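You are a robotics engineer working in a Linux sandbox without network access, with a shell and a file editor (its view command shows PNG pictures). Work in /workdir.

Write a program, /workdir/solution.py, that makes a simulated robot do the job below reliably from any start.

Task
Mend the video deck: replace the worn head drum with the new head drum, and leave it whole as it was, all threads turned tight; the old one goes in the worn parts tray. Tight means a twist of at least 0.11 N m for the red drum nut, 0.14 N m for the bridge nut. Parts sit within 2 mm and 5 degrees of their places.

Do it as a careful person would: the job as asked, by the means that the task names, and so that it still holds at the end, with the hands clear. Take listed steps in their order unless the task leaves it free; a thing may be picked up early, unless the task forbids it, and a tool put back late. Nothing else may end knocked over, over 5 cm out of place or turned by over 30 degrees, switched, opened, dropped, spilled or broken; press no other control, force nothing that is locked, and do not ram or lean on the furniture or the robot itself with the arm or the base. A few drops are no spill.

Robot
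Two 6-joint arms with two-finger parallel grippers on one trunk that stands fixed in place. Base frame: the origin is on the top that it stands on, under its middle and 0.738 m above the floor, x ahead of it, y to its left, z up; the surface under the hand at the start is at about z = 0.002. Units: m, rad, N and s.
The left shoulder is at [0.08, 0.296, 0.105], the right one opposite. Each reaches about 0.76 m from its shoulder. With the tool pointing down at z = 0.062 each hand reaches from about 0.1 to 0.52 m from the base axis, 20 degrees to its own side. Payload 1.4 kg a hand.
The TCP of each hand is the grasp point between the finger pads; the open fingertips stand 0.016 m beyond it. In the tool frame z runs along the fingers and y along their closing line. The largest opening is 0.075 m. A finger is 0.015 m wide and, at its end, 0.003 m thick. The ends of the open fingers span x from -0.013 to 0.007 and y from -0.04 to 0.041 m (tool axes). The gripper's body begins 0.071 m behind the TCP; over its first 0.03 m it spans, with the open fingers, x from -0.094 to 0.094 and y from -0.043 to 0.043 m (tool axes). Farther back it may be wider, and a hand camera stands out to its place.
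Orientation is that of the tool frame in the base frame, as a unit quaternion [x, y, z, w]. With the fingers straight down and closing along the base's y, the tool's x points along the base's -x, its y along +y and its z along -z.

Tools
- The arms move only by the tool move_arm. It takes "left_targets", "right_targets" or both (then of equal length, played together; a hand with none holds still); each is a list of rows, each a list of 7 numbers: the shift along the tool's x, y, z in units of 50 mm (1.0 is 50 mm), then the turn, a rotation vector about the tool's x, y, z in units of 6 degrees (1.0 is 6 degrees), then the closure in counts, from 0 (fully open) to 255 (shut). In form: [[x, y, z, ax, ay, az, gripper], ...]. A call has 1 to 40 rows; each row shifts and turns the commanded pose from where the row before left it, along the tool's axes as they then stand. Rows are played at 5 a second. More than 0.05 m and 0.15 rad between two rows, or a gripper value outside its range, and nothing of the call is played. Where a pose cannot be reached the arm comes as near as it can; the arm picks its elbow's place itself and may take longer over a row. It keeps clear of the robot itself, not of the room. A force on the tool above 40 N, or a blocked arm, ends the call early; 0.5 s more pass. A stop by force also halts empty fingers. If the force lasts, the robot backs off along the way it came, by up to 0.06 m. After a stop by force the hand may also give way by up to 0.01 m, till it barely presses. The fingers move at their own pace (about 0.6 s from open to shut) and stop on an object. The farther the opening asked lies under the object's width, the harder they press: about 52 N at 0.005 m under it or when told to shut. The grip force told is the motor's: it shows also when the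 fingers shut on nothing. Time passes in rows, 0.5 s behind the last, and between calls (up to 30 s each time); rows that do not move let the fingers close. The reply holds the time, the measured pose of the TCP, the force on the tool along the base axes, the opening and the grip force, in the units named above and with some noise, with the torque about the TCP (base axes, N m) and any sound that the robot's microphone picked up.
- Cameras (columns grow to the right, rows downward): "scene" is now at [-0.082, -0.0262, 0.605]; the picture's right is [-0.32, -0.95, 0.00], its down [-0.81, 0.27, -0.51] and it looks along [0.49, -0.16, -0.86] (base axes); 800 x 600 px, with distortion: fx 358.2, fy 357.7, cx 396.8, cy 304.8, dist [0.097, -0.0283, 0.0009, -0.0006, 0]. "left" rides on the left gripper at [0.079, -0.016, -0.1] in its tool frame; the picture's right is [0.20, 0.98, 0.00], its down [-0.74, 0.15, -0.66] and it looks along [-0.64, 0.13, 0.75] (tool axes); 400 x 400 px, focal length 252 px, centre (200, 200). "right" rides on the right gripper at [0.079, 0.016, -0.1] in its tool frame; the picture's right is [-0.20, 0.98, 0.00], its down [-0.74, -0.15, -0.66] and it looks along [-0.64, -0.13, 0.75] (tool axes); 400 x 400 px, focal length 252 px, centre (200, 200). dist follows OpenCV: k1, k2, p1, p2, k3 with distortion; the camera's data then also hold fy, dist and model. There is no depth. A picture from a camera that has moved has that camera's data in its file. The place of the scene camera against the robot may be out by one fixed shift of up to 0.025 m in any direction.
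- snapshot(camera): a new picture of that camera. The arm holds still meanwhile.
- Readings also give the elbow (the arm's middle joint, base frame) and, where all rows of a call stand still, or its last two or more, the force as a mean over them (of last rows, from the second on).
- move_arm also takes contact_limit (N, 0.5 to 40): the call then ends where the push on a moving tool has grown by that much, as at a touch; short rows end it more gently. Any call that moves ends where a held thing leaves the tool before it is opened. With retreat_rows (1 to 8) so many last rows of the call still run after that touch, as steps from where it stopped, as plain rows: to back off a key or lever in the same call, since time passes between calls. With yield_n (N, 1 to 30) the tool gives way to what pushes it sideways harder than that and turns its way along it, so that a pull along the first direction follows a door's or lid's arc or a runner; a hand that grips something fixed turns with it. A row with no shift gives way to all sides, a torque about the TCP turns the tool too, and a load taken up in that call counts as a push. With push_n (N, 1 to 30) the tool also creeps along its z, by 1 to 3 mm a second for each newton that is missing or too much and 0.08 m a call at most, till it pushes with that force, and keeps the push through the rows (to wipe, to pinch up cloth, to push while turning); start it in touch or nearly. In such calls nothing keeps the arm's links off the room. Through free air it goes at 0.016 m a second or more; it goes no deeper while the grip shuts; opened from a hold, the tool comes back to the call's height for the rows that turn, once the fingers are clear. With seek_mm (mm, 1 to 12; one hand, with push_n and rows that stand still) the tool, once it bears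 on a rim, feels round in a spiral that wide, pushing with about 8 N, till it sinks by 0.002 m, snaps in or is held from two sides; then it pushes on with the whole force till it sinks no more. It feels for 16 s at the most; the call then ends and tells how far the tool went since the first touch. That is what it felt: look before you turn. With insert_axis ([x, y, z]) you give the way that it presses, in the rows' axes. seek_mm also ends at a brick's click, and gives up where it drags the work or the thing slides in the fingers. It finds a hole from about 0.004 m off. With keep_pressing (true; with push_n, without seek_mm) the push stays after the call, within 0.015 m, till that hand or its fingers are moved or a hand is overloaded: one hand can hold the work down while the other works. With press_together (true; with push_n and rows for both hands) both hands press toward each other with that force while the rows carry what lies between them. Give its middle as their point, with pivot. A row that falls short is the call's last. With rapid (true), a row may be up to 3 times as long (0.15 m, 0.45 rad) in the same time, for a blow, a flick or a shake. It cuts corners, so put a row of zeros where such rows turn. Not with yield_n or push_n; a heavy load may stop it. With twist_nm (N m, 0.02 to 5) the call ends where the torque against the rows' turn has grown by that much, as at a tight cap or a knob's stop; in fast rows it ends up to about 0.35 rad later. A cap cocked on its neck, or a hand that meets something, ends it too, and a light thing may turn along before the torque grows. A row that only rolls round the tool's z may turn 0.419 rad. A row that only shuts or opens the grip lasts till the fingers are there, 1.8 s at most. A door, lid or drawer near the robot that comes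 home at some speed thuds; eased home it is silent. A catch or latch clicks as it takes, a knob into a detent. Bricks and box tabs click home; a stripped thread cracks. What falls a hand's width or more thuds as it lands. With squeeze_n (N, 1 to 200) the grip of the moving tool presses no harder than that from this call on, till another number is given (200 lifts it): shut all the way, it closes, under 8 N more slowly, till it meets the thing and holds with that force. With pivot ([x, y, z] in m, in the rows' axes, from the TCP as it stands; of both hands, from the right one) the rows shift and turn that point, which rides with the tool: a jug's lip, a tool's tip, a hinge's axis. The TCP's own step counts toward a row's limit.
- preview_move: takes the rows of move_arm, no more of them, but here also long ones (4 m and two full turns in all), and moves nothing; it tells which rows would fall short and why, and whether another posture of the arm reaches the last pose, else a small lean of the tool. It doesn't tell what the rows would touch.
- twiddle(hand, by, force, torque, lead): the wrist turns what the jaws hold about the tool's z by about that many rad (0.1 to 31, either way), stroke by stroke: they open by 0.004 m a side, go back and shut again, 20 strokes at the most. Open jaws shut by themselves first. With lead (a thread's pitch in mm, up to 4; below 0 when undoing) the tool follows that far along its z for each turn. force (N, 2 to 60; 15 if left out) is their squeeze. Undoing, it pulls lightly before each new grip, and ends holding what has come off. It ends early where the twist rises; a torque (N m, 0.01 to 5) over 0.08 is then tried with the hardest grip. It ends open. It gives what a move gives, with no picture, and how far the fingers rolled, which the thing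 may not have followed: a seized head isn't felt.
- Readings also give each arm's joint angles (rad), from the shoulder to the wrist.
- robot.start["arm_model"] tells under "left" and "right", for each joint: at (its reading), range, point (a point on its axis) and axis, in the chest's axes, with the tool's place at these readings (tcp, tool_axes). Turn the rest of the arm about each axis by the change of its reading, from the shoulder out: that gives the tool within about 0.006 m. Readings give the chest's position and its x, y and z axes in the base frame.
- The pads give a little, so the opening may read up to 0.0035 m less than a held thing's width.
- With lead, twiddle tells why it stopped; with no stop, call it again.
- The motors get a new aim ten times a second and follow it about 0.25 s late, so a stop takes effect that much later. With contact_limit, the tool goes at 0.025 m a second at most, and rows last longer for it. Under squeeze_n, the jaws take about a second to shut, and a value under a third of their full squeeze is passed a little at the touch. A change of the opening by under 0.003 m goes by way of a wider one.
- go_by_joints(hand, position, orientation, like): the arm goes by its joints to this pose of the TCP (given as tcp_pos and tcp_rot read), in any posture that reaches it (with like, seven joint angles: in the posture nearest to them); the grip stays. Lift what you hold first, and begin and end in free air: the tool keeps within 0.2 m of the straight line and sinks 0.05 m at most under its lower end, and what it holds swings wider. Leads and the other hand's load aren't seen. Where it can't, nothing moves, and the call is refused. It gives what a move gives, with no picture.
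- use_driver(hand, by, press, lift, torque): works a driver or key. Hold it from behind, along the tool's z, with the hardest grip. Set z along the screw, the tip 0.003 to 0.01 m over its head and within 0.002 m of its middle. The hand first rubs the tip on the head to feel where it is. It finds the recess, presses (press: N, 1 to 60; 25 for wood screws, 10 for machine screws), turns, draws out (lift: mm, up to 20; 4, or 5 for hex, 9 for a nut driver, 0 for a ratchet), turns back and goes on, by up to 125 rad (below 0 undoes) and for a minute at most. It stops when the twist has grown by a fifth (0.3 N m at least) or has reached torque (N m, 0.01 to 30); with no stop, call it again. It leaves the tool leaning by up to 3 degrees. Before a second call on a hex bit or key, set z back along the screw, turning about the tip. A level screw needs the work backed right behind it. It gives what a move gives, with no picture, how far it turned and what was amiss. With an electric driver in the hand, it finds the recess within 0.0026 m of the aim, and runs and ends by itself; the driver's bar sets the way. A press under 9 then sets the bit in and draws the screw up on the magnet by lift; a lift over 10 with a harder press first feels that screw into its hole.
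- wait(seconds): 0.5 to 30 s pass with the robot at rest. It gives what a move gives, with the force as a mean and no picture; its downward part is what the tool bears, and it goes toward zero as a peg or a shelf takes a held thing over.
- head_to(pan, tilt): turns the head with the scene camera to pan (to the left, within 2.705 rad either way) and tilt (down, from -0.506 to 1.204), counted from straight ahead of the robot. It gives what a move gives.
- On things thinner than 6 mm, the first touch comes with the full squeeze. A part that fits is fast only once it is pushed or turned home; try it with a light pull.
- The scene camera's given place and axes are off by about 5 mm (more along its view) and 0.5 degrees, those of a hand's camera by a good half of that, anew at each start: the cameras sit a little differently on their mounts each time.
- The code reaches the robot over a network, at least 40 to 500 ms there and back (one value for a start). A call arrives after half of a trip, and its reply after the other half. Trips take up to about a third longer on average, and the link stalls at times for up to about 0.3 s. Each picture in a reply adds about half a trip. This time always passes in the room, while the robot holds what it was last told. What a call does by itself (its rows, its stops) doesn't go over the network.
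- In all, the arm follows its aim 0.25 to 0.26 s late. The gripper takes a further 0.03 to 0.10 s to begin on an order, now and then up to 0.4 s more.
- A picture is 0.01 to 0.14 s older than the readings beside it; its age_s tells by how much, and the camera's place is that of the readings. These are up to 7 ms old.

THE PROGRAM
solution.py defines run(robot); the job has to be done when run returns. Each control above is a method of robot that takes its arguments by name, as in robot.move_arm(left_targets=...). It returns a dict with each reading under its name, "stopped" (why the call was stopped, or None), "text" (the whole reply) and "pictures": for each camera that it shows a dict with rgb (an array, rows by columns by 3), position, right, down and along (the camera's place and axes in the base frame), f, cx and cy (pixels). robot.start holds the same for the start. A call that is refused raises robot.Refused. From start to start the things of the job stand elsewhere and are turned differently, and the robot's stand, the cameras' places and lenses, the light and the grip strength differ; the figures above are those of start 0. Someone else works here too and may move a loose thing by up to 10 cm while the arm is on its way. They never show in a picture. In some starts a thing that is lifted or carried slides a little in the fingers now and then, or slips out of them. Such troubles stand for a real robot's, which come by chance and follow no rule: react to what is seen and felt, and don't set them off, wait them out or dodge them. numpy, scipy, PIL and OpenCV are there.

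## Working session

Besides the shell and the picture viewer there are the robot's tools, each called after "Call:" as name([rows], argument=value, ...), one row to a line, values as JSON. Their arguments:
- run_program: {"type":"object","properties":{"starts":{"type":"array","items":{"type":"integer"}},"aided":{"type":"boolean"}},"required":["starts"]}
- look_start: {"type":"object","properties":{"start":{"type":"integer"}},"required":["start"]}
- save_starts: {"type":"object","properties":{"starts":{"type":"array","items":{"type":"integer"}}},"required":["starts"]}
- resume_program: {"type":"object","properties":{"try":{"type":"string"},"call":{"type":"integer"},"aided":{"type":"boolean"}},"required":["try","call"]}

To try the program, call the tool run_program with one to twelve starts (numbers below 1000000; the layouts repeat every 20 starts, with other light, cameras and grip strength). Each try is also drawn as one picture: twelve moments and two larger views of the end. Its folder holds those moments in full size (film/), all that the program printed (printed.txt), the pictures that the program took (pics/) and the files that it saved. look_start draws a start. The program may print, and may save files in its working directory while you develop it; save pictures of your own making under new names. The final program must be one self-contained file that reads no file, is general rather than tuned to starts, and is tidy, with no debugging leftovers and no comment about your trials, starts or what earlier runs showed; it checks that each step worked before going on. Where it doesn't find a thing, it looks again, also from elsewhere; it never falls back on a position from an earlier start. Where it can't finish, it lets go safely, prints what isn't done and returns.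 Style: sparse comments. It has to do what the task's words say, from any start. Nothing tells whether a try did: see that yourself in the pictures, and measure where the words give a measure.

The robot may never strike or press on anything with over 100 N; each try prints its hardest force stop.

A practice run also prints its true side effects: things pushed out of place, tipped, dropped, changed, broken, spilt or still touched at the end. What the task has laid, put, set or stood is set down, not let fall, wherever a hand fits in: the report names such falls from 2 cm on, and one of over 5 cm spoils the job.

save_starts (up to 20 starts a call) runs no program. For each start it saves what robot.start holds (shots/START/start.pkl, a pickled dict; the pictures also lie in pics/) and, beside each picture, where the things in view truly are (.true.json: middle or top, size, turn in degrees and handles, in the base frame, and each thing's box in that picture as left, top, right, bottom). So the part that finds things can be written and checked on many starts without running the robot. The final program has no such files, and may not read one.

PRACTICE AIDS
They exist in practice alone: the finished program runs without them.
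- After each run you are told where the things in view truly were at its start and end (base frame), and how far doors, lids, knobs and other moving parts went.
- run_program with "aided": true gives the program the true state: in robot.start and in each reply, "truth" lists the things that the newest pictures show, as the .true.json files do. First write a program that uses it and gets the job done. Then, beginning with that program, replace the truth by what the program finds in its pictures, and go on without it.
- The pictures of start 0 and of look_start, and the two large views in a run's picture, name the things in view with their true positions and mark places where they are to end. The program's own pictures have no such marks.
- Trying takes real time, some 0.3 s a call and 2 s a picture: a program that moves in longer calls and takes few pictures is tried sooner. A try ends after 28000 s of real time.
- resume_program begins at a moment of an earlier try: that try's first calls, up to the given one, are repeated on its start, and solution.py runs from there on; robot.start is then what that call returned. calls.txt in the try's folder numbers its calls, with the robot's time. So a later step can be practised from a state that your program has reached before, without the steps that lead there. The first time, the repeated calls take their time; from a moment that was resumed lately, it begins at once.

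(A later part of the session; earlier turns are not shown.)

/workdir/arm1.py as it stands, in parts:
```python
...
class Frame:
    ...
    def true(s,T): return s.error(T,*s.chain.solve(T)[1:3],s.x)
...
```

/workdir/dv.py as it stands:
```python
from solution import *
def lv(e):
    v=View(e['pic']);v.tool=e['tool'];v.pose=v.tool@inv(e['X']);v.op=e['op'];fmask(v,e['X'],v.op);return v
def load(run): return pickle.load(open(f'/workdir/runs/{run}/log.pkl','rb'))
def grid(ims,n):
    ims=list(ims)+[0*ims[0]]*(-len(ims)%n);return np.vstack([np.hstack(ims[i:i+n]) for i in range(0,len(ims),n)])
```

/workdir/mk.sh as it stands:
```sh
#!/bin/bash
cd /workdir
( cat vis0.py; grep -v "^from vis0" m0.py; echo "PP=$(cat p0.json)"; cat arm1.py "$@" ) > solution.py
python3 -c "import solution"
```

View /workdir/start0/pics/000_scene.png

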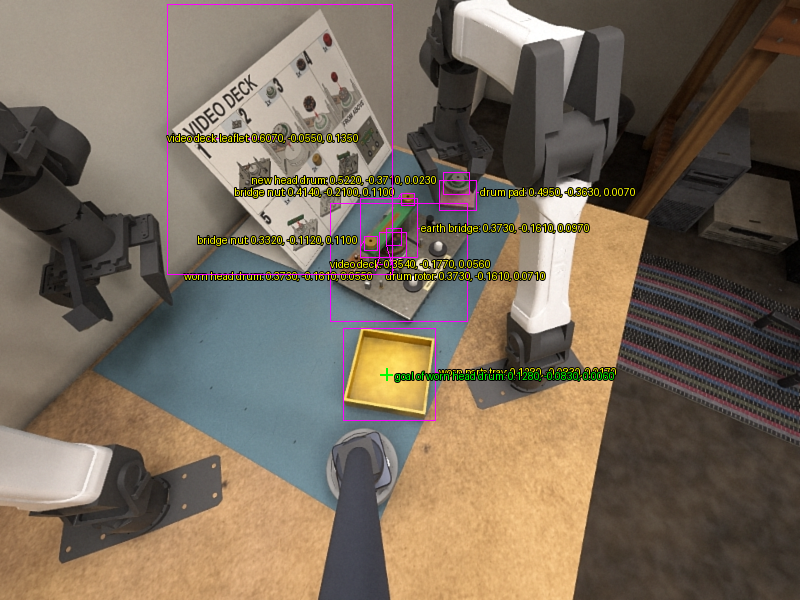

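```bash
cd /workdir; cat e9.py; echo ------; cat e10.py; echo ------; cat e11.py; echo -----; cat ba4.py; cat ba1.py; ls runs; ls shots/0 shots/0/pics; cat shots/0/pics/*scene*.true.json; nproc
```

```text
def run(robot):
    sys.stdout=open('out.txt','w')
    a=Arm(robot)
    try:
        tray=np.array([t for t in robot.start['truth'] if t['name']=='worn parts tray' and 'top' in t][0]['top'])*1000
        survey(a,robot);a.keep('s0');M=deck(PP)+bridge(PP)
        for k,x in enumerate((-64,64)):
            p,lean,yaw=undo(a,x,112,M,YN,36);az=azim(p);a.keep(f'off{k}')
            a.go(holding(down(yaw,lean),NUT,p+[0,0,14]));a.look(M,'lift');a.go(holding(down(az,lean+5),NUT,p+[0,0,28]));a.look(M,'lift')
            q=np.array([230-45*k,-420-10*k,10.]);a.mem[f'nut{k}']=q;park(a,q,down(azim(q),lean),NUT,36)
        tour(a,M,'nonuts');a.keep('s1')
        G=np.array([-1.5,0,7.]);yaw=yaw_of(a.F.deck());R=down(yaw,0);p=apply(a.F.deck(),[-10,25,99]);a.jaws(48)
        a.go(holding(R,G,p+[0,0,30]));p=apply(a.look(M,'bridge'),[-10,25,99]);a.go(holding(R,G,p),step=6);a.settle(holding(R,G,p));a.jaws(0,squeeze_n=25);a.show('grip',G);a.look(M,'held');a.keep('s2')
        for k in range(4): a.nudge([0,0,7]);a.show('lift',G)
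        assert a.at[2,3]>120
        a.look(bare(),'bridge up');a.go(holding(R,G,p+[0,0,40]));a.look(bare(),'bridge up')
        q=np.array([290,-500,9.]);a.mem['bridge']=q;park(a,q,down(azim(q)-10,0),G,48);M=deck(PP);tour(a,M,'nobridge');a.keep('s3')
        p,lean,yaw=undo(a,0,85,M,[Solid(0,0,-3,7,12,None,RED,n=(32,0))],38);a.keep('off2')
        a.go(holding(down(yaw,lean),NUT,p+[0,0,14]));a.look(M,'lift');a.go(holding(down(azim(p),8),NUT,p+[0,0,60]));a.look(M,'lift')
        q=np.array([210,-350,10.]);a.mem['red']=q;park(a,q,down(azim(q),lean),NUT,38);tour(a,M,'nored');a.keep('s4')
        for name,z,wide,q in(('rotor',74.5,58,np.array([150,-510,9.5])),('drum',53,75,tray+[0,0,9])):
            G=NUT;R=down(yaw_of(a.F.deck()),0);p=apply(a.F.deck(),[0,25,z]);a.jaws(wide);a.go(holding(R,G,[p[0],p[1],130]),holding(R,G,p+[0,0,25]))
            p=apply(a.look(M,name,at=(0,25,z)),[0,25,z]);a.go(holding(R,G,p),step=6);a.settle(holding(R,G,p));a.jaws(0,squeeze_n=25);a.show('grip',G);a.look(M,'held')
            for k in range(5): a.nudge([0,0,8]);a.show('lift',G);assert a.cmd[2,3]-read(a.r)[2,3]<12
            a.look(M,name+' up');a.go(holding(R,G,[p[0],p[1],130]));a.look(M,name+' up')
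            a.mem[name]=q;park(a,q,down(azim(q),0),G,wide,high=140);M=bare() if name=='drum' else M;tour(a,M,'no'+name,4);a.keep('s'+name)
    except (RuntimeError,AssertionError) as e: import traceback;traceback.print_exc(file=sys.stdout)
    finally: a.save();sys.stdout.flush()
------
def run(robot):
    sys.stdout=open('out.txt','w')
    a=Arm(robot,'/workdir/runs/013_start0/off2.pkl')
    try:
        tray=np.array([128,-83,6.]);M=deck(PP);p=apply(a.F.deck(),[0,25,90])
        a.go(shift(a.at,[0,0,40]))
        q=np.array([260,-370,10.]);a.mem['red']=q;park(a,q,down(azim(q),0),NUT,38);tour(a,M,'nored');a.keep('s4')
        for name,z,wide,q in(('rotor',74.5,58,np.array([150,-520,9.5])),('drum',53,75,tray+[0,0,9])):
            G=NUT;R=down(yaw_of(a.F.deck()),0);p=apply(a.F.deck(),[0,25,z]);a.jaws(wide);a.go(holding(R,G,[p[0],p[1],130]),holding(R,G,p+[0,0,25]))
            p=apply(a.look(M,name,at=(0,25,z)),[0,25,z]);a.go(holding(R,G,p),step=6);a.settle(holding(R,G,p));a.jaws(0,squeeze_n=25);a.show('grip',G);a.look(M,'held')
            for k in range(5): a.nudge([0,0,8]);a.show('lift',G);assert a.cmd[2,3]-read(a.r)[2,3]<12
            a.look(M,name+' up');a.go(holding(R,G,[p[0],p[1],130]));a.look(M,name+' up')
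            a.mem[name]=q;park(a,q,down(azim(q),0),G,wide,high=140);M=bare() if name=='drum' else M;tour(a,M,'no'+name,4);a.keep('s'+name)
        q=np.array([522,-371,30.])
        for dx,z,yaw,lean in((-20,80,0,22),(0,50,0,22),(-20,50,40,22),(-60,40,-30,30)):
            a.go(frame(down(azim(q)+yaw,lean),q+rz(azim(q))@[dx,0,z]));a.snap('new')
        a.go(frame(down(0,15),[430,-400,150]))
        for k in('nut0','red','rotor','bridge'):
            q=a.mem[k];a.go(frame(down(azim(q),0),q+[0,0,110]),frame(down(azim(q),0),q+[0,0,40]));a.snap(k);a.go(frame(down(azim(q),0),q+[0,0,110]))
    except (RuntimeError,AssertionError) as e: import traceback;traceback.print_exc(file=sys.stdout)
    finally: a.save();sys.stdout.flush()
------
def run(robot):
    sys.stdout=open('out.txt','w')
    a=Arm(robot,'/workdir/runs/013_start0/off2.pkl')
    try:
        p=apply(a.F.deck(),[0,25,90]);az=azim(p);half=60;lean=0;G=NUT
        a.nudge([0,0,10]);a.go(holding(down(az+half,0),G,p+[0,0,10]))
        for off in(3.5,2,0):
            T=holding(down(az+half,0),G,p+rz(az)@[off,0,7]);a.go(T);a.settle(T);a.show(f'hover {off}',G)
            for k in range(4): a.nudge([0,0,-3.5]);a.show('down',G)
            if off: a.nudge([0,0,14]);a.show('up',G)
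        p[2]-=5;a.play(arc(a,p,az+half,az,0,G,0,8));a.show('turned 60',G)
        a.nudge([0,0,13]);a.show('pull',G);a.nudge([0,0,-13]);a.play(arc(a,p,az,az-half,0,G,0,8));a.show('turned 120',G)
        a.nudge([0,0,13]);a.show('pull',G);p[2]+=5;a.go(holding(down(az-half,0),G,p));a.jaws(38);a.play(arc(a,p,az-half,az+half,0,G,0,18),rapid=True)
        M=deck(PP);mod=[Solid(0,0,-2.5,7,12,None,RED,n=(32,0)),Solid(0,0,7,7,3.2,None,DARK,n=(12,0))]
        def height():
            D=a.look(M,'nut',at=(0,25,85));part(a,mod,D@frame(p=[0,25,p[2]-2]),sig=(.2,.2,3,1e-3,1e-3,1e-4))
        height()
        for k in range(8): p=cycles(a,p,az+half,az-half,0,G,2,-.267,38)
        height()
        for k in range(5):
            a.jaws(0);a.play(arc(a,p,az+half,az-half,0,G,0,8),twist_nm=.2) if 0 else None
            for j in range(6): a.play(arc(a,p,az+half-20*j,az+half-20*j-20,0,G,0,7));a.show(f'cw {k} {j}',G)
            tight=a.r['right_wrist_torque'][2]
            a.jaws(38);a.play(arc(a,p,az-half,az+half,0,G,0,18),rapid=True);height()
            if abs(tight)>.2: break
        for sq in(12,30,200):
            a.jaws(0,squeeze_n=sq)
            for j in range(8): a.play(arc(a,p,az+half-4*j,az+half-4*j-4,0,G,0,7)+[]);a.show(f'sq {sq} {j}',G)
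            a.jaws(38);a.play(arc(a,p,az+half-32,az+half,0,G,0,8));height()
    except (RuntimeError,AssertionError) as e: import traceback;traceback.print_exc(file=sys.stdout)
    finally: a.save();sys.stdout.flush()
-----
from dv import *
from m1 import *
from ba1 import refine
p=json.load(open('p1.json'));p.update(dhz=20,roz1=10,roz=2,dz=12)
L=load('014_start0');K=load('013_start0');ims=[]
def fit(name,mk,lst,keys):
    global p
    items=[]
    for e,T in lst:
        v=lv(e)
        if T is None: T=frame(p=apply(v.tool,NUT)-[0,0,e['h']])
        C,sc=coarse(v,mk(p),inv(v.pose)@T,span=24);C,q=track(v,mk(p),C,sig=(5,5,5,.01,.01,1e-4 if name!='bridge' else .05),reach=(5,3,2));items.append([v,mk,C,(5,5,5,.005,.005,1e-4 if name!='bridge' else .05)])
    p=refine(items,p,keys,4,(3,2));print(name,{k:round(float(p[k]),2) for k in keys})
    for (v,mk,C,sg),(e,T) in zip(items,lst):
        C,q=track(v,mk(p),C,sig=sg,reach=(2,2));print('  ',e['tag'],q['n'],round(q['share'],2),pp(v.pose@C),'hand',(inv(e['X'])@C)[:3,3],np.sqrt(np.diag(q['cov']))[:3])
    m=draw(v,mk(p),C,s=4);u=(v.px(apply(C,[0,0,8]))*4).astype(int);m=cv2.copyMakeBorder(m,260,260,260,260,0);ims.append(m[u[1]:u[1]+520,u[0]:u[0]+520])
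def H(e,h): e['h']=h;return e,None
F=lambda *x:frame(p=x)
fit('drum',mdrum,[H(L[i],9) for i in(17,18,19)]+[(L[20],F(130,-88,6))]+[(L[i],F(522,-371,12)) for i in(25,27,28,26)],'dr dz hubr hubz dh dhz'.split())
fit('rotor',mrotor,[(L[i],F(151,-513,0)) for i in(10,31)]+[H(L[i],10) for i in(9,8,7)],'roz roz1 roh'.split())
fit('red',mred,[H(K[i],9) for i in(39,40)]+[H(L[0],9)]+[(L[i],F(260,-368,0)) for i in(1,30)],'rh'.split())
fit('nut',mnut,[H(K[i],9) for i in(11,12,13,19,20,21)]+[(K[14],F(232,-417,0)),(L[29],F(232,-417,0))],'nh'.split())
B=frame(rz(-51),[296,-504,0]);fit('bridge',mbridgeh,[(K[31],B),(L[32],B)]+[(K[i],frame(rz(-50),apply(lv(K[i]).tool,[-11.5,0,15]))) for i in(28,29)],['bh'])
json.dump(p,open('p2.json','w'));cv2.imwrite('v/a.png',grid(ims,3))
out=pickle.load(open('k1.pkl','rb'))
for st,(D,res,start) in out.items():
    for r in res:
        if r['q']['share']>.6: r['C'],r['q']=track(lv(r['e']),stack(p,4,(-64,64)),r['C'],sig=(20,20,20,.1,.1,.1),reach=(3,2,2),centre=(0,0,50))
pickle.dump(out,open('k1.pkl','wb'))
from m0 import *
import pickle,json
np.set_printoptions(precision=2,suppress=True,linewidth=150)
def refine(items,p,keys,rounds=3,reach=(3,2,2)):
    for rd in range(rounds):
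        H=np.eye(len(keys))*.05;b=np.zeros(len(keys))
        for it in items:
            v,mk,T=it[:3];T,q=track(v,mk(p),T,reach=reach,sig=it[3] if len(it)>3 else (5,5,5,.05,.05,.05));it[2]=T
            eye=inv(T)[:3,3];f=lambda P,T=T:(v.px(apply(T,P))*q['nrm']).sum(1)
            u0=f(q['P']);Jp=np.stack([(f(edges(mk({**p,k:p[k]+.01}),eye,True)[q['ok']])-u0)/.01 for k in keys],1)
            Jc=np.stack([(f(q['P'],T@frame(rot(d[3:]),d[:3]))-u0)/d.sum() for d in np.diag([.01]*3+[1e-4]*3)],1)
            r=(q['goal']*q['nrm']).sum(1)-u0;w=q['w'][:,None]
            C=np.linalg.inv((Jc*w).T@Jc+np.diag(1/np.array(it[3] if len(it)>3 else (5,5,5,.05,.05,.05))**2));B=(Jp*w).T@Jc
            H+=(Jp*w).T@Jp-B@C@B.T;b+=(Jp*w).T@r-B@C@((Jc*w).T@r)
        p={**p,**{k:p[k]+d for k,d in zip(keys,np.linalg.solve(H,b))}}
    return p
if __name__=='__main__':
    L=pickle.load(open('runs/004_start0/log.pkl','rb'));D=frame(rz(-50.6),[355,-176,0]);p=dict(DEF);items=[]
    for t,c,r in L[:16]:
        v=View(r['pictures']['right']);darkmask(v);T,q=track(v,whole(p),inv(v.pose)@D,reach=(12,8,5,3,2));items.append([v,whole,T])
    keys=[k for k in p if k not in('hr','hz','nz1')]
    p=refine(items,p,keys,4,(4,3,2));p=refine(items,p,keys,3)
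    print({k:round(float(x),2) for k,x in p.items()});json.dump(p,open('p0.json','w'))
    for v,mk,T in items:
        T,q=track(v,whole(p),T,reach=(2,2));B=v.pose@T
        print(q['n'],round(q['share'],2),np.sqrt((q['w']*q['r']**2).sum()/q['w'].sum()).round(2),apply(B,[0,25,100]),Rot.from_matrix(B[:3,:3]).as_euler('xyz',degrees=True))
    cv2.imwrite('v/a.png',np.vstack([draw(items[i][0],whole(p),items[i][2])[:840] for i in(0,8)]))
002_start1
003_start0
004_start0
005_start0
006_start0
007_start0
008_start14
008_start21
008_start3
008_start30
008_start7
008_start8
009_start14
009_start21
009_start23
009_start8
010_start0
010_start21
011_start0
012_start0
013_start0
013_start21
014_start0
015_start0
shots/0:
pics
start.pkl

shots/0/pics:
000_left.json
000_left.png
000_left.true.json
000_right.json
000_right.png
000_right.true.json
000_scene.json
000_scene.png
000_scene.true.json
{"time_s": 0.0, "things": [{"name": "video deck", "centre": [0.354, -0.177, 0.056], "size": [0.24, 0.18, 0.108], "yaw": -50.0, "tilt": 0, "foot_top_z": [0.002, 0.111], "box": [330, 203, 467, 321]}, {"name": "new head drum", "centre": [0.522, -0.371, 0.023], "size": [0.062, 0.062, 0.022], "yaw": -13.0, "tilt": 0, "foot_top_z": [0.012, 0.034], "box": [443, 172, 469, 194]}, {"name": "drum rotor", "centre": [0.373, -0.161, 0.071], "size": [0.042, 0.042, 0.01], "yaw": -50.0, "tilt": 0, "foot_top_z": [0.066, 0.076], "box": [386, 228, 401, 245]}, {"name": "earth bridge", "centre": [0.373, -0.161, 0.097], "size": [0.154, 0.03, 0.012], "yaw": -50.0, "tilt": 0, "foot_top_z": [0.091, 0.103], "box": [360, 198, 417, 257]}, {"name": "bridge nut", "centre": [0.332, -0.112, 0.11], "size": [0.022, 0.022, 0.014], "yaw": -50.0, "tilt": 0, "foot_top_z": [0.103, 0.117], "box": [364, 236, 377, 250]}, {"name": "bridge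 nut", "centre": [0.414, -0.21, 0.11], "size": [0.022, 0.022, 0.014], "yaw": -50.0, "tilt": 0, "foot_top_z": [0.103, 0.117], "box": [401, 193, 414, 205]}, {"name": "worn head drum", "centre": [0.373, -0.161, 0.055], "size": [0.062, 0.062, 0.022], "yaw": -50.0, "tilt": 0, "foot_top_z": [0.044, 0.066], "box": [379, 232, 406, 257]}, {"name": "worn parts tray", "top": [0.128, -0.083, 0.006], "size": [0.12, 0.12], "yaw": -28.0}, {"name": "drum pad", "centre": [0.495, -0.363, 0.007], "size": [0.078, 0.078, 0.01], "yaw": -27.0, "tilt": 0, "foot_top_z": [0.002, 0.012], "box": [439, 180, 476, 210]}, {"name": "video deck leaflet", "centre": [0.607, -0.055, 0.135], "size": [0.42, 0.193, 0.265], "yaw": -43.0, "tilt": 0, "foot_top_z": [0.002, 0.267], "box": [167, 4, 392, 274]}, {"name": "worn parts tray", "centre": [0.128, -0.083, 0.017], "size": [0.13, 0.13, 0.03], "yaw": -28.0, "tilt": 0, "foot_top_z": [0.002, 0.032], "box": [343, 328, 435, 420]}]}2
```

```bash
cd /workdir; cut -c1-190 runs/015_start0/out.txt | head -120
```

```text
hover 3.5 511.2 [ 0.6 29.7 97.4] lag [ 1.  -0.3  0.1] [ 0.2 -0.1 -0.1] F [0.3, -0.2, -1.0] M [0.02, -0.01, -0.02] 23.0 18.2 
down 512.0 [ 0.5 28.3 94.9] lag [-0.2 -1.2  1.1] [ 0.1  0.1 -0.1] F [1.1, -0.1, 0.9] M [-0.01, 0.03, 0.02] 23.0 18.4 
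down 512.9 [ 0.4 29.  92.2] lag [ 0.2 -0.7  1.9] [ 0.2  0.  -0.1] F [1.1, 0.0, 1.1] M [-0.01, 0.01, -0.01] 23.0 18.1 
down 513.8 [ 0.6 29.1 91.1] lag [ 0.4 -0.8  4.3] [ 0.2  0.  -0.1] F [2.7, 1.5, 4.1] M [0.03, 0.07, -0.02] 23.0 18.1 
down 514.7 [-0.3 29.2 90.7] lag [-0.1 -0.   7.4] [-0.2 -0.1 -0. ] F [4.1, 1.6, 8.8] M [-0.03, 0.19, 0.03] 23.0 18.4 
up 516.2 [ 0.6 28.4 97. ] lag [-0.1 -1.2 -0.3] [-0.3 -0.2 -0.1] F [-3.1, -1.1, -2.5] M [-0.02, -0.07, 0.01] 23.0 18.0 
hover 2 521.4 [ 0.5 27.2 97.9] lag [-0.6 -1.  -1. ] [-0.3 -0.2 -0.1] F [-1.5, -1.1, -1.4] M [-0.06, -0.04, 0.03] 23.0 17.7 
down 522.3 [ 1.  28.2 97.1] lag [ 0.5 -0.7  1.7] [-0.1 -0.4 -0.1] F [2.9, 1.8, 1.4] M [-0.05, -0.03, -0.02] 23.0 18.1 
down 523.2 [ 0.9 27.2 93. ] lag [-0.5 -1.3  1.1] [-0.2 -0.3 -0.1] F [0.6, 0.1, 0.5] M [-0.04, 0.04, 0.01] 23.0 18.5 
down 524.0 [ 1.1 28.3 91. ] lag [ 0.4 -0.8  2.6] [-0.  -0.5 -0.1] F [1.8, 1.2, 1.8] M [0.0, 0.03, -0.01] 23.0 18.0 
down 524.9 [ 1.2 28.4 90.8] lag [ 0.5 -0.9  5.9] [-0.  -0.5 -0.1] F [2.3, 1.9, 6.3] M [0.04, 0.0, 0.02] 23.0 18.6 
up 526.4 [ 0.7 27.5 98.8] lag [-0.3 -0.9 -0.1] [-0.  -0.1 -0.2] F [2.1, 1.9, 0.1] M [0.02, -0.03, -0.02] 23.0 17.9 
hover 0 531.5 [ 0.2 24.8 98.6] lag [-0.  -0.2 -1.1] [-0.2  0.  -0.1] F [1.9, 1.3, 1.1] M [-0.02, 0.02, -0.03] 23.0 17.9 
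down 532.4 [ 0.1 24.4 96.4] lag [-0.4 -0.4  0.2] [-0.2  0.  -0.1] F [2.0, 1.3, 0.0] M [-0.03, -0.01, -0.02] 23.0 17.9 
down 533.3 [ 0.5 25.  92.8] lag [ 0.2 -0.3  0.1] [-0.1 -0.  -0.2] F [0.0, 0.3, 0.7] M [-0.05, 0.01, -0.03] 23.0 17.8 
down 534.1 [ 0.5 25.6 89.8] lag [ 0.6 -0.   0.6] [-0.  -0.1 -0. ] F [2.1, 1.5, 1.3] M [-0.05, 0.01, 0.03] 22.8 17.6 
down 535.0 [ 0.7 25.7 89.6] lag [ 0.8 -0.2  3.9] [ 0.1 -0.2 -0. ] F [2.3, 2.5, 4.2] M [0.01, 0.11, 0.0] 22.8 17.8 
turned 60 537.4 [ 0.7 25.  89. ] lag [ 0.4 -0.5  4. ] [-0.  -0.6  0.6] F [-2.6, -1.0, 1.5] M [-0.02, 0.07, 0.1] 22.8 17.5 
pull 538.9 [ 0.  24.1 90.1] lag [-0.5 -0.5 -8. ] [-0.5  0.4  0.6] F [-2.0, -1.6, -7.6] M [0.02, -0.07, 0.07] 22.8 17.8 
turned 120 542.7 [ 0.5 25.2 88.7] lag [ 0.5 -0.1  3.7] [-0.1  0.   0.7] F [2.3, 0.7, 1.8] M [0.06, -0.14, 0.08] 22.8 18.1 
pull 544.1 [-0.  24.  89.5] lag [-0.6 -0.5 -8.6] [-0.2  0.6  0.5] F [-5.9, -1.5, -8.4] M [0.05, -0.06, 0.02] 22.8 17.4 
look nut 204 0.92 chi 9 res [-0.26  0.24  1.08]
  part  52 0.88 [-0.35 24.94 88.71] [-0. -0.  0.] in hand [-3.2   0.17  9.  ] [-179.63    0.04  -46.68]
look nut 211 0.92 chi 6 res [-0.06  0.33  0.87]
  part  52 0.94 [-0.24 25.19 83.29] [-0. -0.  0.] in hand [-4.56 -0.44  9.81] [-179.56   -0.02  -46.75]
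cw 0 0 630.9 [ 0.7 22.2 84.4] lag [-1.8 -2.1 -1.3] [-0.7  0.1  1. ] F [-4.6, -4.3, -0.8] M [0.04, 0.14, 0.08] 23.1 16.3 
cw 0 1 632.2 [ 0.7 21.5 84.4] lag [-2.4 -2.5 -1.4] [-0.7  0.5  0.7] F [-2.8, -1.9, 0.0] M [0.01, 0.0, 0.06] 23.1 16.5 
cw 0 2 633.4 [-0.6 21.4 84.2] lag [-3.1 -1.6 -1.6] [-0.4  0.8  0.4] F [-5.4, -2.1, 0.5] M [-0.04, -0.05, 0.05] 23.1 15.9 
cw 0 3 634.7 [-1.4 22.4 84.1] lag [-2.8 -0.3 -1.8] [-0.3  1.2  0.9] F [1.4, 1.1, -0.2] M [0.02, -0.04, 0.07] 23.1 16.3 
cw 0 4 636.0 [-2.2 23.3 84.2] lag [-2.8  0.8 -1.6] [-0.1  0.7  0.8] F [6.4, 1.5, 1.8] M [-0.02, 0.12, 0.09] 23.1 16.8 
cw 0 5 637.3 [-2.6 24.4 84. ] lag [-2.2  1.8 -1.9] [-0.   0.9  0.8] F [-1.0, 1.1, 1.0] M [0.03, 0.05, 0.05] 23.1 16.9 
look nut 209 0.93 chi 10 res [-0.39  0.16  1.2 ]
  part  52 0.85 [-0.32 24.8  83.15] [-0. -0. -0.] in hand [-3.98  0.02 10.55] [-179.43    0.06  -46.8 ]
cw 1 0 643.7 [ 0.  23.1 84.6] lag [-1.6 -0.9 -1.1] [-0.5  0.2  1. ] F [-6.0, -4.6, -0.3] M [0.14, -0.08, 0.13] 22.8 19.1 
cw 1 1 644.9 [ 0.8 22.7 84.2] lag [-1.5 -1.7 -1.4] [-0.3  0.2  1.6] F [-5.4, -2.9, 0.6] M [0.06, 0.04, 0.21] 22.8 19.0 
cw 1 2 646.2 [ 0.3 24.9 84.2] lag [-0.1 -0.  -1.5] [-0.3  0.   1.6] F [-2.3, -1.2, 0.2] M [0.04, 0.06, 0.18] 22.8 19.2 
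cw 1 3 647.7 [ 0.9 25.3 83.9] lag [ 0.7 -0.1 -1.8] [-0.5  0.1  1.1] F [-3.2, -0.8, -0.5] M [0.04, -0.07, 0.09] 23.0 20.2 
cw 1 4 649.0 [-1.2 23.7 84.3] lag [-1.8  0.5 -1.5] [-0.3  0.7  1.6] F [6.0, 2.8, 1.5] M [0.07, 0.05, 0.23] 23.0 19.2 
cw 1 5 650.3 [-0.3 25.  84.3] lag [-0.2  0.6 -1.4] [-0.4  0.5  1.5] F [5.4, 0.5, 0.2] M [0.1, 0.02, 0.22] 23.1 21.1 
look nut 205 0.93 chi 9 res [-0.27  0.33  1.06]
  part  52 0.92 [-0.38 25.03 83.07] [-0. -0.  0.] in hand [-3.84  0.48 10.25] [-179.53    0.05  -47.11]
sq 12 0 656.5 [ 0.8 24.4 84.7] lag [-0.1 -0.7 -0.9] [-0.3  0.3  0.8] F [-2.3, -1.9, -0.1] M [0.01, 0.07, 0.14] 23.0 12.1 
sq 12 1 657.4 [ 0.7 24.6 84.6] lag [-0.  -0.4 -1. ] [-0.4  0.   1. ] F [-3.7, -3.8, -0.6] M [0.09, 0.09, 0.14] 23.0 11.7 
sq 12 2 658.2 [ 0.5 25.5 84.2] lag [ 0.5  0.3 -1.4] [-0.1 -0.3  0.8] F [-6.6, -3.7, -0.5] M [0.0, -0.06, 0.14] 23.0 11.8 
sq 12 3 659.1 [ 0.7 25.8 84.6] lag [ 0.8  0.3 -1. ] [-0.1 -0.2  1.1] F [1.2, 0.3, -0.7] M [0.05, 0.09, 0.16] 23.0 11.8 
sq 12 4 660.0 [ 0.3 26.  84.4] lag [ 0.7  0.7 -1.2] [ 0.1 -0.2  1.8] F [-2.4, -0.9, -1.0] M [0.04, 0.11, 0.11] 23.1 12.1 
sq 12 5 660.9 [ 0.5 25.7 84.6] lag [ 0.6  0.3 -1. ] [-0.  -0.1  1.5] F [-0.5, -1.0, -0.8] M [0.04, 0.08, 0.17] 23.1 12.4 
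sq 12 6 661.9 [ 0.3 25.7 84.6] lag [ 0.5  0.6 -0.9] [ 0.  -0.2  1.3] F [-0.6, -2.1, 0.7] M [0.03, 0.08, 0.14] 23.3 13.7 
sq 12 7 662.7 [-0.4 25.3 84.5] lag [-0.3  0.8 -1.1] [ 0.  -0.2  1.3] F [-4.5, -3.7, -0.1] M [0.05, 0.04, 0.17] 23.1 12.8 
look nut 205 0.93 chi 8 res [-0.32 -0.07  1.08]
  part  52 0.85 [-0.12 24.72 83.04] [-0. -0.  0.] in hand [-3.51  0.34 10.87] [-179.61    0.26  -46.79]
sq 30 0 667.7 [ 1.3 24.2 85.4] lag [ 0.2 -1.2 -0.1] [-0.2  0.4  2. ] F [-2.2, -2.8, 0.0] M [0.04, 0.01, 0.27] 22.8 30.7 
sq 30 1 668.6 [ 1.8 24.3 85.3] lag [ 0.4 -1.6 -0.2] [-0.1  0.1  2.6] F [-1.4, -1.9, -0.5] M [0.05, 0.03, 0.31] 22.8 31.1 
sq 30 2 669.5 [ 0.9 24.9 85.4] lag [ 0.3 -0.4 -0.1] [-0.2 -0.1  2.4] F [-6.2, -4.8, 0.5] M [0.04, -0.13, 0.32] 22.8 29.9 
sq 30 3 670.4 [ 0.7 25.2 85.4] lag [ 0.4 -0.1 -0.1] [-0.2 -0.   1.9] F [-3.7, -2.0, 0.6] M [-0.01, 0.03, 0.21] 22.6 30.0 
sq 30 4 671.3 [ 1.  25.2 85.4] lag [ 0.6 -0.2 -0.1] [-0.4 -0.1  2.1] F [-3.3, -1.7, 0.3] M [0.02, 0.03, 0.33] 22.6 30.3 
sq 30 5 672.1 [ 1.  24.6 85.3] lag [ 0.2 -0.6 -0.3] [-0.3 -0.   2.6] F [-7.5, -4.1, 0.5] M [0.04, -0.1, 0.35] 22.8 30.9 
sq 30 6 673.0 [ 0.7 25.2 85.4] lag [ 0.3 -0.  -0.1] [-0.2 -0.1  2.4] F [-3.4, -2.0, 0.9] M [-0.01, 0.06, 0.24] 23.0 31.0 
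sq 30 7 673.9 [ 0.3 25.7 85.5] lag [ 0.5  0.7 -0. ] [-0.3 -0.2  2. ] F [-1.9, -1.9, -0.8] M [0.06, 0.05, 0.23] 23.0 31.8 
look nut 205 0.93 chi 5 res [-0.12 -0.25  0.88]
  part  52 0.88 [ 0.15 24.76 82.95] [-0. -0.  0.] in hand [-2.92 -0.77 10.6 ] [-179.57    0.05  -46.83]
sq 200 0 678.8 [ 1.4 24.3 84.6] lag [ 0.3 -1.2 -0.9] [-0.4  0.6  3. ] F [-2.6, -3.6, -0.6] M [0.16, -0.2, 0.46] 22.4 52.0 
sq 200 1 679.7 [ 1.7 24.5 84.3] lag [ 0.6 -1.2 -1.2] [-0.3  0.4  4.2] F [-6.5, -5.2, -0.5] M [0.22, -0.14, 0.69] 22.4 52.6 
sq 200 2 680.6 [ 1.  24.9 84.5] lag [ 0.4 -0.5 -0.9] [-0.4  0.2  4.3] F [-2.8, -2.1, -0.5] M [0.09, -0.05, 0.52] 22.4 52.1 
sq 200 3 681.5 [ 0.8 25.2 84.5] lag [ 0.5 -0.1 -0.9] [-0.4 -0.2  3.4] F [-1.4, -3.0, -0.1] M [0.02, 0.17, 0.49] 22.4 52.3 
sq 200 4 682.3 [ 0.7 25.2 84.4] lag [ 0.5  0.1 -1.1] [-0.4  0.1  3.3] F [-3.9, -3.8, 0.4] M [0.09, 0.01, 0.52] 22.4 52.0 
sq 200 5 683.3 [ 0.4 25.7 84.2] lag [ 0.6  0.5 -1.2] [-0.4  0.3  4.3] F [-3.9, -3.1, -0.6] M [0.12, -0.08, 0.61] 22.4 51.7 
sq 200 6 684.2 [ 0.5 26.2 84.4] lag [ 1.   0.8 -1. ] [-0.3 -0.1  5. ] F [0.2, -0.6, 0.0] M [0.01, 0.14, 0.62] 22.8 52.3 
sq 200 7 685.0 [ 0.3 26.2 84.3] lag [ 0.9  0.9 -1.1] [-0.2 -0.1  4.2] F [-2.7, -1.4, -0.3] M [-0.03, 0.17, 0.58] 22.8 51.8 
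look nut 210 0.93 chi 7 res [-0.37  0.2   0.93]
  part  52 0.88 [-0.35 24.86 82.76] [-0. -0.  0.] in hand [-4.19 -0.5  10.73] [-179.55    0.21  -46.91]
```

```bash
cd /workdir; cut -c1-190 runs/014_start0/out.txt | head -110; python3 - <<'E'
import json
for s in range(20):
    t=json.load(open(f'shots/{s}/pics/000_scene.true.json'))['things']
    d={x['name']:x for x in t if 'centre' in x}
    f=lambda n:(f"{[round(c*1000) for c in d[n]['centre']]} y{d[n]['yaw']:.0f} t{d[n]['tilt']}" if n in d else None)
    print(s,'deck',f('video deck'),'new',f('new head drum'),'pad',f('drum pad'),'tray',f('worn parts tray'),'leaf',f('video deck leaflet'))
E
```

```text
down 505.9 [  87.7 -195.8   12.6] lag [-0.3 -1.   0. ] [-0.1  0.   0.2] F [-0.2, 0.3, 1.5] M [0.0, 0.03, 0.02] 23.0 17.8 
down 506.8 [  88.7 -195.6   10.3] lag [ 0.4 -1.5  0.7] [-0.1  0.   0.1] F [-0.4, 0.7, 1.1] M [0.0, 0.02, 0.01] 23.0 18.1 
down 507.6 [  88.3 -195.5    8.1] lag [ 0.1 -1.1  1.5] [-0.1  0.   0.2] F [-0.1, -0.1, 2.6] M [-0.01, 0.1, 0.03] 23.0 17.7 
open 508.7 [  87.2 -192.9    8.8] lag [1.3 1.3 2.3] [ 0.7 -0.5  0.1] F [1.6, -0.1, 3.2] M [0.0, 0.03, 0.04] 37.7 0.0 
look nored 204 0.92 chi 8 res [-0.19  1.03  0.53]
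look nored 276 0.77 chi 1 res [-0.   -0.12  0.35]
look nored 222 0.93 chi 1 res [ 0.02 -0.08  0.19]
KEEP s4 call 204
look rotor 259 0.77 chi 2 res [ 0.23 -0.47  0.34]
grip 535.0 [ 1.1 25.4 76.2] lag [-0.6  1.4  0.8] [ 0.4 -0.   0.2] F [1.1, -0.2, 1.0] M [-0.05, 0.04, 0.02] 40.6 24.7 
look held 224 0.73 chi 2 res [ 0.35 -0.19  0.42]
lift 536.5 [ 1.3 24.6 79.6] lag [-1.   0.8 -3.8] [0.3 0.1 0.1] F [-1.2, 1.6, -1.2] M [-0.01, 0.01, 0.01] 40.6 24.4 
lift 537.5 [ 1.2 24.4 88.6] lag [-1.   0.8 -2.9] [0.2 0.3 0.1] F [-0.6, 0.2, -1.1] M [0.0, -0.02, -0.04] 40.6 24.9 
lift 538.6 [ 1.1 23.8 94.5] lag [-1.4  0.5 -5. ] [0.2 0.4 0.1] F [-1.0, 0.8, -1.7] M [0.01, -0.04, 0.0] 40.6 24.7 
lift 539.7 [  1.7  24.4 104.4] lag [-0.5  0.4 -3.1] [0.2 0.3 0.1] F [3.4, 1.5, 0.5] M [-0.02, 0.0, -0.05] 40.6 24.8 
lift 540.8 [  0.9  24.4 111.7] lag [-0.9  1.  -3.8] [0.2 0.4 0.2] F [-0.8, -1.3, -1.2] M [0.04, -0.02, 0.01] 40.6 25.1 
look rotor up 279 0.76 chi 3 res [-0.8  -0.05  0.27]
look rotor up 294 0.7 chi 8 res [-1.06  0.22 -0.07]
down 548.0 [ 129.7 -377.6   13.2] lag [-1.6 -0.5  1. ] [-0.1  0.3  0.1] F [-0.7, 0.3, 1.7] M [0.0, 0.02, -0.02] 40.6 25.3 
down 548.9 [ 130.  -377.8   13. ] lag [-1.6 -0.7  3.8] [-0.1  0.3 -0. ] F [-1.2, 3.2, 3.2] M [0.0, 0.06, -0.03] 40.6 25.0 
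down 549.8 [ 130.1 -377.5   12.9] lag [-1.3 -0.6  6.7] [-0.1  0.3  0.1] F [-0.7, 0.0, 5.3] M [0.01, 0.08, 0.0] 40.6 25.2 
open 551.2 [ 129.8 -377.2   13.3] lag [-1.3 -0.2  7.1] [-0.1  0.3  0.1] F [-0.6, -0.1, -0.8] M [-0.03, 0.01, -0.01] 57.6 0.0 
look norotor 201 0.91 chi 5 res [-0.3   0.86 -0.04]
look norotor 300 0.8 chi 1 res [-0.32  0.01  0.13]
look norotor 218 0.94 chi 9 res [ 0.38 -1.1  -0.05]
look norotor 245 0.88 chi 7 res [ 0.93  0.61 -0.15]
KEEP srotor call 240
look drum 249 0.76 chi 1 res [ 0.07 -0.4   0.33]
grip 580.1 [ 0.3 25.5 53.3] lag [-0.  -0.3  0.7] [ 0.   0.2 -0. ] F [1.2, 0.5, 0.3] M [-0.05, 0.01, 0.02] 61.4 24.7 
look held 207 0.71 chi 5 res [ 0.01 -0.56  0.88]
lift 581.7 [-0.1 25.  56.8] lag [-0.6 -0.3 -3.8] [-0.   0.4 -0. ] F [-0.9, -0.6, -2.0] M [0.04, -0.06, 0.0] 61.4 25.2 
lift 582.8 [-0.4 24.8 63.2] lag [-0.8 -0.2 -5.4] [-0.1  0.7 -0. ] F [0.2, 0.0, -1.7] M [0.02, -0.01, -0.01] 61.4 24.6 
lift 583.9 [ 0.8 24.4 71.4] lag [-0.2 -1.3 -5.2] [-0.1  0.7 -0.2] F [-1.3, 0.4, -3.8] M [0.03, -0.04, -0.03] 61.4 25.0 
lift 585.0 [-0.6 25.  79.2] lag [-0.5  0.2 -5.4] [-0.1  0.8 -0.1] F [-0.4, -0.7, -1.5] M [0.05, -0.04, 0.0] 61.4 24.8 
lift 586.0 [-0.2 24.6 87.5] lag [-0.5 -0.5 -5.1] [-0.1  0.8 -0.1] F [-0.7, 0.0, -2.0] M [0.06, -0.02, 0.01] 61.4 25.4 
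look drum up 251 0.71 chi 5 res [-0.73  0.17  0.72]
look drum up 289 0.54 chi -1 res [-1.08  0.42 -0.04]
down 594.1 [-217.6 -109.9   18.3] lag [0.1 0.2 0.8] [0.4 0.2 0.1] F [-0.7, -0.5, 1.6] M [0.04, -0.04, 0.0] 61.4 25.3 
down 595.0 [-217.7 -109.8   18.2] lag [0.1 0.4 3.7] [0.5 0.1 0.1] F [-0.2, 1.4, 3.2] M [0.05, 0.05, -0.01] 61.4 25.1 
down 595.9 [-218. -110.   18.] lag [-0.2  0.5  6.5] [0.5 0.1 0.1] F [0.8, 1.2, 5.0] M [0.05, 0.12, -0.03] 61.4 25.5 
open 597.4 [-217.8 -110.2   18.4] lag [-0.3  0.2  6.9] [0.4 0.2 0.3] F [-0.6, -0.3, -0.5] M [0.02, -0.01, -0.01] 75.0 0.0 
look nodrum 203 0.91 chi 9 res [ 0.22 -1.06  0.15]
look nodrum 334 0.81 chi 1 res [-0.2  -0.19 -0.09]
look nodrum 225 0.92 chi 3 res [ 0.35 -0.57 -0.05]
look nodrum 249 0.9 chi 5 res [ 0.62  0.77 -0.08]
KEEP sdrum call 276
0 deck [354, -177, 56] y-50 t0 new [522, -371, 23] y-13 t0 pad [495, -363, 7] y-27 t0 tray [128, -83, 17] y-28 t0 leaf [607, -55, 135] y-43 t0
1 deck [407, -250, 56] y-60 t0 new [542, -390, 22] y-114 t17 pad [588, -391, 7] y-74 t0 tray [266, -4, 17] y-64 t0 leaf [557, 52, 135] y-49 t0
2 deck [396, -248, 56] y-58 t0 new [337, -454, 11] y13 t0 pad [552, -413, 7] y-45 t0 tray [260, -28, 17] y-60 t0 leaf [642, -137, 135] y-40 t0
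3 deck [413, -254, 56] y-34 t0 new [704, -327, 19] y38 t11 pad [641, -320, 7] y-17 t0 tray [227, -90, 17] y-70 t0 leaf [617, -13, 135] y-49 t0
4 deck [420, -255, 56] y-51 t0 new [498, -531, 13] y-160 t0 pad [552, -413, 7] y-45 t0 tray [289, 7, 17] y-28 t0 leaf [671, -142, 135] y-48 t0
5 deck [412, -239, 56] y-52 t0 new [658, -338, 13] y59 t0 pad [552, -413, 7] y-45 t0 tray [200, -88, 17] y-15 t0 leaf [563, -37, 135] y-42 t0
6 deck [385, -245, 56] y-41 t0 new [537, -407, 19] y132 t11 pad [570, -352, 7] y-42 t0 tray [216, -60, 17] y-35 t0 leaf [508, 21, 135] y-53 t0
7 deck [424, -238, 56] y-71 t0 new [385, -516, 11] y176 t0 pad [552, -413, 7] y-45 t0 tray [243, -77, 17] y-50 t0 leaf [592, -53, 135] y-44 t0
8 deck [420, -242, 56] y-70 t0 new None pad [562, -417, 7] y-47 t0 tray [256, -63, 17] y-31 t0 leaf [576, -13, 135] y-42 t0
9 deck [368, -225, 56] y-67 t0 new [605, -332, 22] y-149 t17 pad [565, -354, 7] y-59 t0 tray [188, -57, 17] y-35 t0 leaf [606, -95, 135] y-43 t0
10 deck [325, -251, 56] y-34 t0 new [477, -433, 18] y-13 t10 pad [516, -377, 7] y-45 t0 tray [192, -72, 17] y-45 t0 leaf [606, -56, 135] y-43 t0
11 deck [402, -188, 56] y-45 t0 new [579, -315, 23] y-26 t0 pad [546, -317, 7] y-52 t0 tray [153, -71, 17] y-41 t0 leaf [583, -47, 135] y-43 t0
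12 deck [357, -228, 56] y-44 t0 new [559, -393, 23] y141 t0 pad [529, -364, 7] y-75 t0 tray [181, -27, 17] y-28 t0 leaf [496, -9, 135] y-34 t0
13 deck [347, -277, 56] y-34 t0 new [485, -472, 13] y-137 t0 pad [516, -378, 7] y-45 t0 tray [135, -125, 17] y-57 t0 leaf [514, -44, 135] y-38 t0
14 deck [430, -251, 56] y-32 t0 new [403, -519, 11] y-167 t0 pad [552, -413, 7] y-45 t0 tray [233, -124, 17] y-48 t0 leaf [558, -31, 135] y-44 t0
15 deck [415, -253, 56] y-33 t0 new [643, -369, 13] y-141 t0 pad [552, -413, 7] y-45 t0 tray [185, -122, 17] y-51 t0 leaf [610, -104, 135] y-41 t0
16 deck [367, -210, 56] y-44 t0 new [361, -459, 12] y-65 t2 pad [516, -378, 7] y-45 t0 tray [164, -67, 17] y-63 t0 leaf [618, -132, 135] y-48 t0
17 deck [403, -225, 56] y-46 t0 new [521, -461, 23] y-146 t0 pad [513, -425, 7] y-56 t0 tray [281, -19, 17] y-47 t0 leaf [530, 18, 135] y-42 t0
18 deck [386, -216, 56] y-45 t0 new [550, -308, 23] y77 t0 pad [568, -286, 7] y-45 t0 tray [198, -52, 17] y-39 t0 leaf [542, 12, 135] y-50 t0
19 deck [435, -231, 56] y-52 t0 new [505, -517, 13] y129 t3 pad [587, -378, 7] y-45 t0 tray [263, -74, 17] y-63 t0 leaf [603, -39, 135] y-39 t0
```

```bash
cd /workdir; export OMP_NUM_THREADS=1; ./mk.sh x0.py e11.py; python3 ba4.py 2>&1 | cut -c1-170; ls runs/008_start3/pics | head -40
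```

```text
drum {'dr': 31.04, 'dz': 11.8, 'hubr': 13.33, 'hubz': 20.79, 'dh': 3.1, 'dhz': 20.26}
   drum up 141 0.77 [ 370.59 -160.2    78.56] [ 0.16  0.61 -0.29] hand [ 0.42 -0.07 18.14] [0.15 0.25 0.33]
   drum up 141 0.78 [ 369.54 -160.58  116.8 ] [ 0.19  0.63 -0.29] hand [ 0.39 -0.11 18.22] [0.15 0.24 0.33]
   above 139 0.79 [127.37 -84.16  12.74] [ 0.16 -0.06 -0.28] hand [ 0.53 -0.17 18.08] [0.16 0.24 0.34]
   parked 155 0.83 [126.15 -85.2    9.74] [0.73 0.74 0.99] hand [ 0.48  0.11 38.78] [0.15 0.22 0.38]
   new 152 0.73 [ 521.32 -372.77   10.88] [-0.38 -0.08 -0.29] hand [18.25 -4.08 98.95] [0.53 0.19 0.6 ]
   new 145 0.76 [ 521.06 -372.42   11.58] [-0.34 -0.04 -0.33] hand [ 11.71 -14.93  64.62] [0.48 0.18 0.44]
   new 106 0.75 [ 522.21 -370.87   11.62] [-0.39  0.01  0.  ] hand [-15.52  30.02  74.06] [0.8  0.5  0.53]
   new 149 0.73 [ 521.38 -371.73   11.44] [-0.43 -0.04 -0.3 ] hand [23.4  -3.33 64.89] [0.39 0.15 0.41]
rotor {'roz': 0.57, 'roz1': 9.31, 'roh': 3.18}
   parked 72 0.97 [ 148.26 -518.83    3.11] [-1.85  0.75 -0.7 ] hand [-0.98 -0.91 37.13] [0.13 0.32 0.57]
   rotor 72 0.97 [ 148.47 -519.32    3.14] [-2.19  0.42 -0.43] hand [ 3.06 -1.84 48.61] [0.12 0.31 0.63]
   above 54 1.0 [ 148.47 -519.61    6.68] [0.24 0.04 0.  ] hand [ 0.65 -0.05 18.87] [0.15 0.41 0.58]
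   rotor up 55 0.95 [ 370.07 -160.82  116.78] [0.32 0.31 0.  ] hand [ 0.72 -0.09 18.78] [0.22 0.41 0.62]
   rotor up 55 0.93 [ 371.05 -161.32  101.86] [0.39 0.29 0.  ] hand [ 0.58 -0.07 18.99] [0.25 0.38 0.61]
red {'rh': 3.22}
   lift 29 0.97 [ 371.08 -160.64   97.45] [-0.76  0.3  -0.56] hand [-0.35 -0.33 15.36] [0.7  0.67 1.22]
   lift 28 1.0 [ 368.15 -165.02  143.6 ] [-0.51 -0.72 -0.65] hand [ 3.05  0.1  12.42] [1.02 0.36 1.07]
   above 30 1.0 [ 259.47 -371.12    9.79] [-0.24  0.28 -0.28] hand [-0.41 -0.15 15.54] [0.75 0.45 1.09]
   parked 52 1.0 [ 258.69 -370.91    2.32] [-0.81  0.17 -0.49] hand [-2.02 -3.65 39.25] [0.6  0.36 1.11]
   red 52 1.0 [ 259.05 -370.27    1.76] [-0.48 -0.04 -0.23] hand [ 1.16 -1.46 49.96] [0.6  0.36 1.21]
nut {'nh': 2.73}
   lift 30 0.9 [ 330.61 -111.35  121.78] [ 0.02  0.64 -0.27] hand [-0.54 -0.35 17.64] [0.96 0.7  1.52]
   lift 29 1.0 [ 328.38 -117.15  136.89] [-0.48  0.25 -0.3 ] hand [ 0.7  -0.25 17.12] [0.96 0.49 1.14]
   above 29 0.97 [ 231.63 -421.47    6.8 ] [-0.02  0.03 -0.  ] hand [-2.05 -0.59 19.5 ] [0.83 0.9  1.5 ]
   lift 28 1.0 [ 414.88 -211.26  122.59] [-0.84 -0.12 -0.32] hand [-3.22 -0.52 17.66] [0.72 0.98 1.37]
   lift 28 1.0 [ 415.37 -209.81  133.83] [-0.25 -0.93 -0.35] hand [-2.17 -0.47 17.23] [1.11 0.25 1.09]
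   above 29 1.0 [ 189.27 -435.96    7.47] [-0.89 -0.14 -0.32] hand [-4.76 -0.8  19.52] [0.81 1.11 1.47]
   parked 52 0.94 [ 229.76 -420.8     2.04] [-1.02  0.55 -0.72] hand [-2.24 -0.74 40.79] [0.65 0.6  1.38]
   nut0 52 0.94 [ 230.16 -420.15    3.5 ] [-1.42  0.25 -0.68] hand [ 1.24 -0.78 46.49] [0.59 0.56 1.38]
bridge {'bh': 3.17}
   parked 140 0.94 [ 295.01 -508.15    2.36] [ -0.75  -0.17 -50.75] hand [-12.95  -2.07  35.61] [0.2  0.1  0.39]
   bridge 140 0.94 [ 295.71 -507.15    1.97] [ -0.86  -0.24 -50.46] hand [-7.2  -0.68 47.65] [0.19 0.09 0.41]
   bridge up 108 0.87 [ 370.21 -160.96  120.27] [ -0.05   0.29 -49.67] hand [-9.29 -0.1  13.88] [0.18 0.12 0.34]
   bridge up 108 0.86 [ 371.31 -160.29  131.99] [  0.07   0.26 -49.63] hand [-9.32 -0.09 13.92] [0.18 0.12 0.34]
000_left.json
000_left.png
000_right.json
000_right.png
000_scene.json
000_scene.png
005_scene.json
005_scene.png
006_right.json
006_right.png
008_right.json
008_right.png
012_right.json
012_right.png
014_right.json
014_right.png
016_right.json
016_right.png
019_right.json
019_right.png
021_right.json
021_right.png
```

```bash
cd /workdir; python3 - <<'E'
from dv import *
L=load('014_start0');K=load('013_start0')
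print([(i,e['tag']) for i,e in enumerate(L)]);print([(i,e['tag']) for i,e in enumerate(K)])
ims=[np.ascontiguousarray(e['pic']['rgb'][...,::-1]) for e in [K[i] for i in(6,11,12,14,25,27,28,29)]+[L[i] for i in(6,8,9,10,17,18,19,20,25,26,27,28)]]
cv2.imwrite('v/b.png',grid(ims,5))
E
```

```text
[(0, 'above'), (1, 'parked'), (2, 'nored'), (3, 'nored'), (4, 'nored'), (5, 'rotor'), (6, 'held'), (7, 'rotor up'), (8, 'rotor up'), (9, 'above'), (10, 'parked'), (11, 'norotor'), (12, 'norotor'), (13, 'norotor'), (14, 'norotor'), (15, 'drum'), (16, 'held'), (17, 'drum up'), (18, 'drum up'), (19, 'above'), (20, 'parked'), (21, 'nodrum'), (22, 'nodrum'), (23, 'nodrum'), (24, 'nodrum'), (25, 'new'), (26, 'new'), (27, 'new'), (28, 'new'), (29, 'nut0'), (30, 'red'), (31, 'rotor'), (32, 'bridge')]
[(0, 'cal'), (1, 's'), (2, 's'), (3, 's'), (4, 's'), (5, 's'), (6, 's'), (7, 'nut'), (8, 'nut'), (9, 'nut'), (10, 'nut'), (11, 'lift'), (12, 'lift'), (13, 'above'), (14, 'parked'), (15, 'nut'), (16, 'nut'), (17, 'nut'), (18, 'nut'), (19, 'lift'), (20, 'lift'), (21, 'above'), (22, 'parked'), (23, 'nonuts'), (24, 'nonuts'), (25, 'nonuts'), (26, 'bridge'), (27, 'held'), (28, 'bridge up'), (29, 'bridge up'), (30, 'above'), (31, 'parked'), (32, 'nobridge'), (33, 'nobridge'), (34, 'nobridge'), (35, 'nut'), (36, 'nut'), (37, 'nut'), (38, 'nut'), (39, 'lift'), (40, 'lift')]
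```

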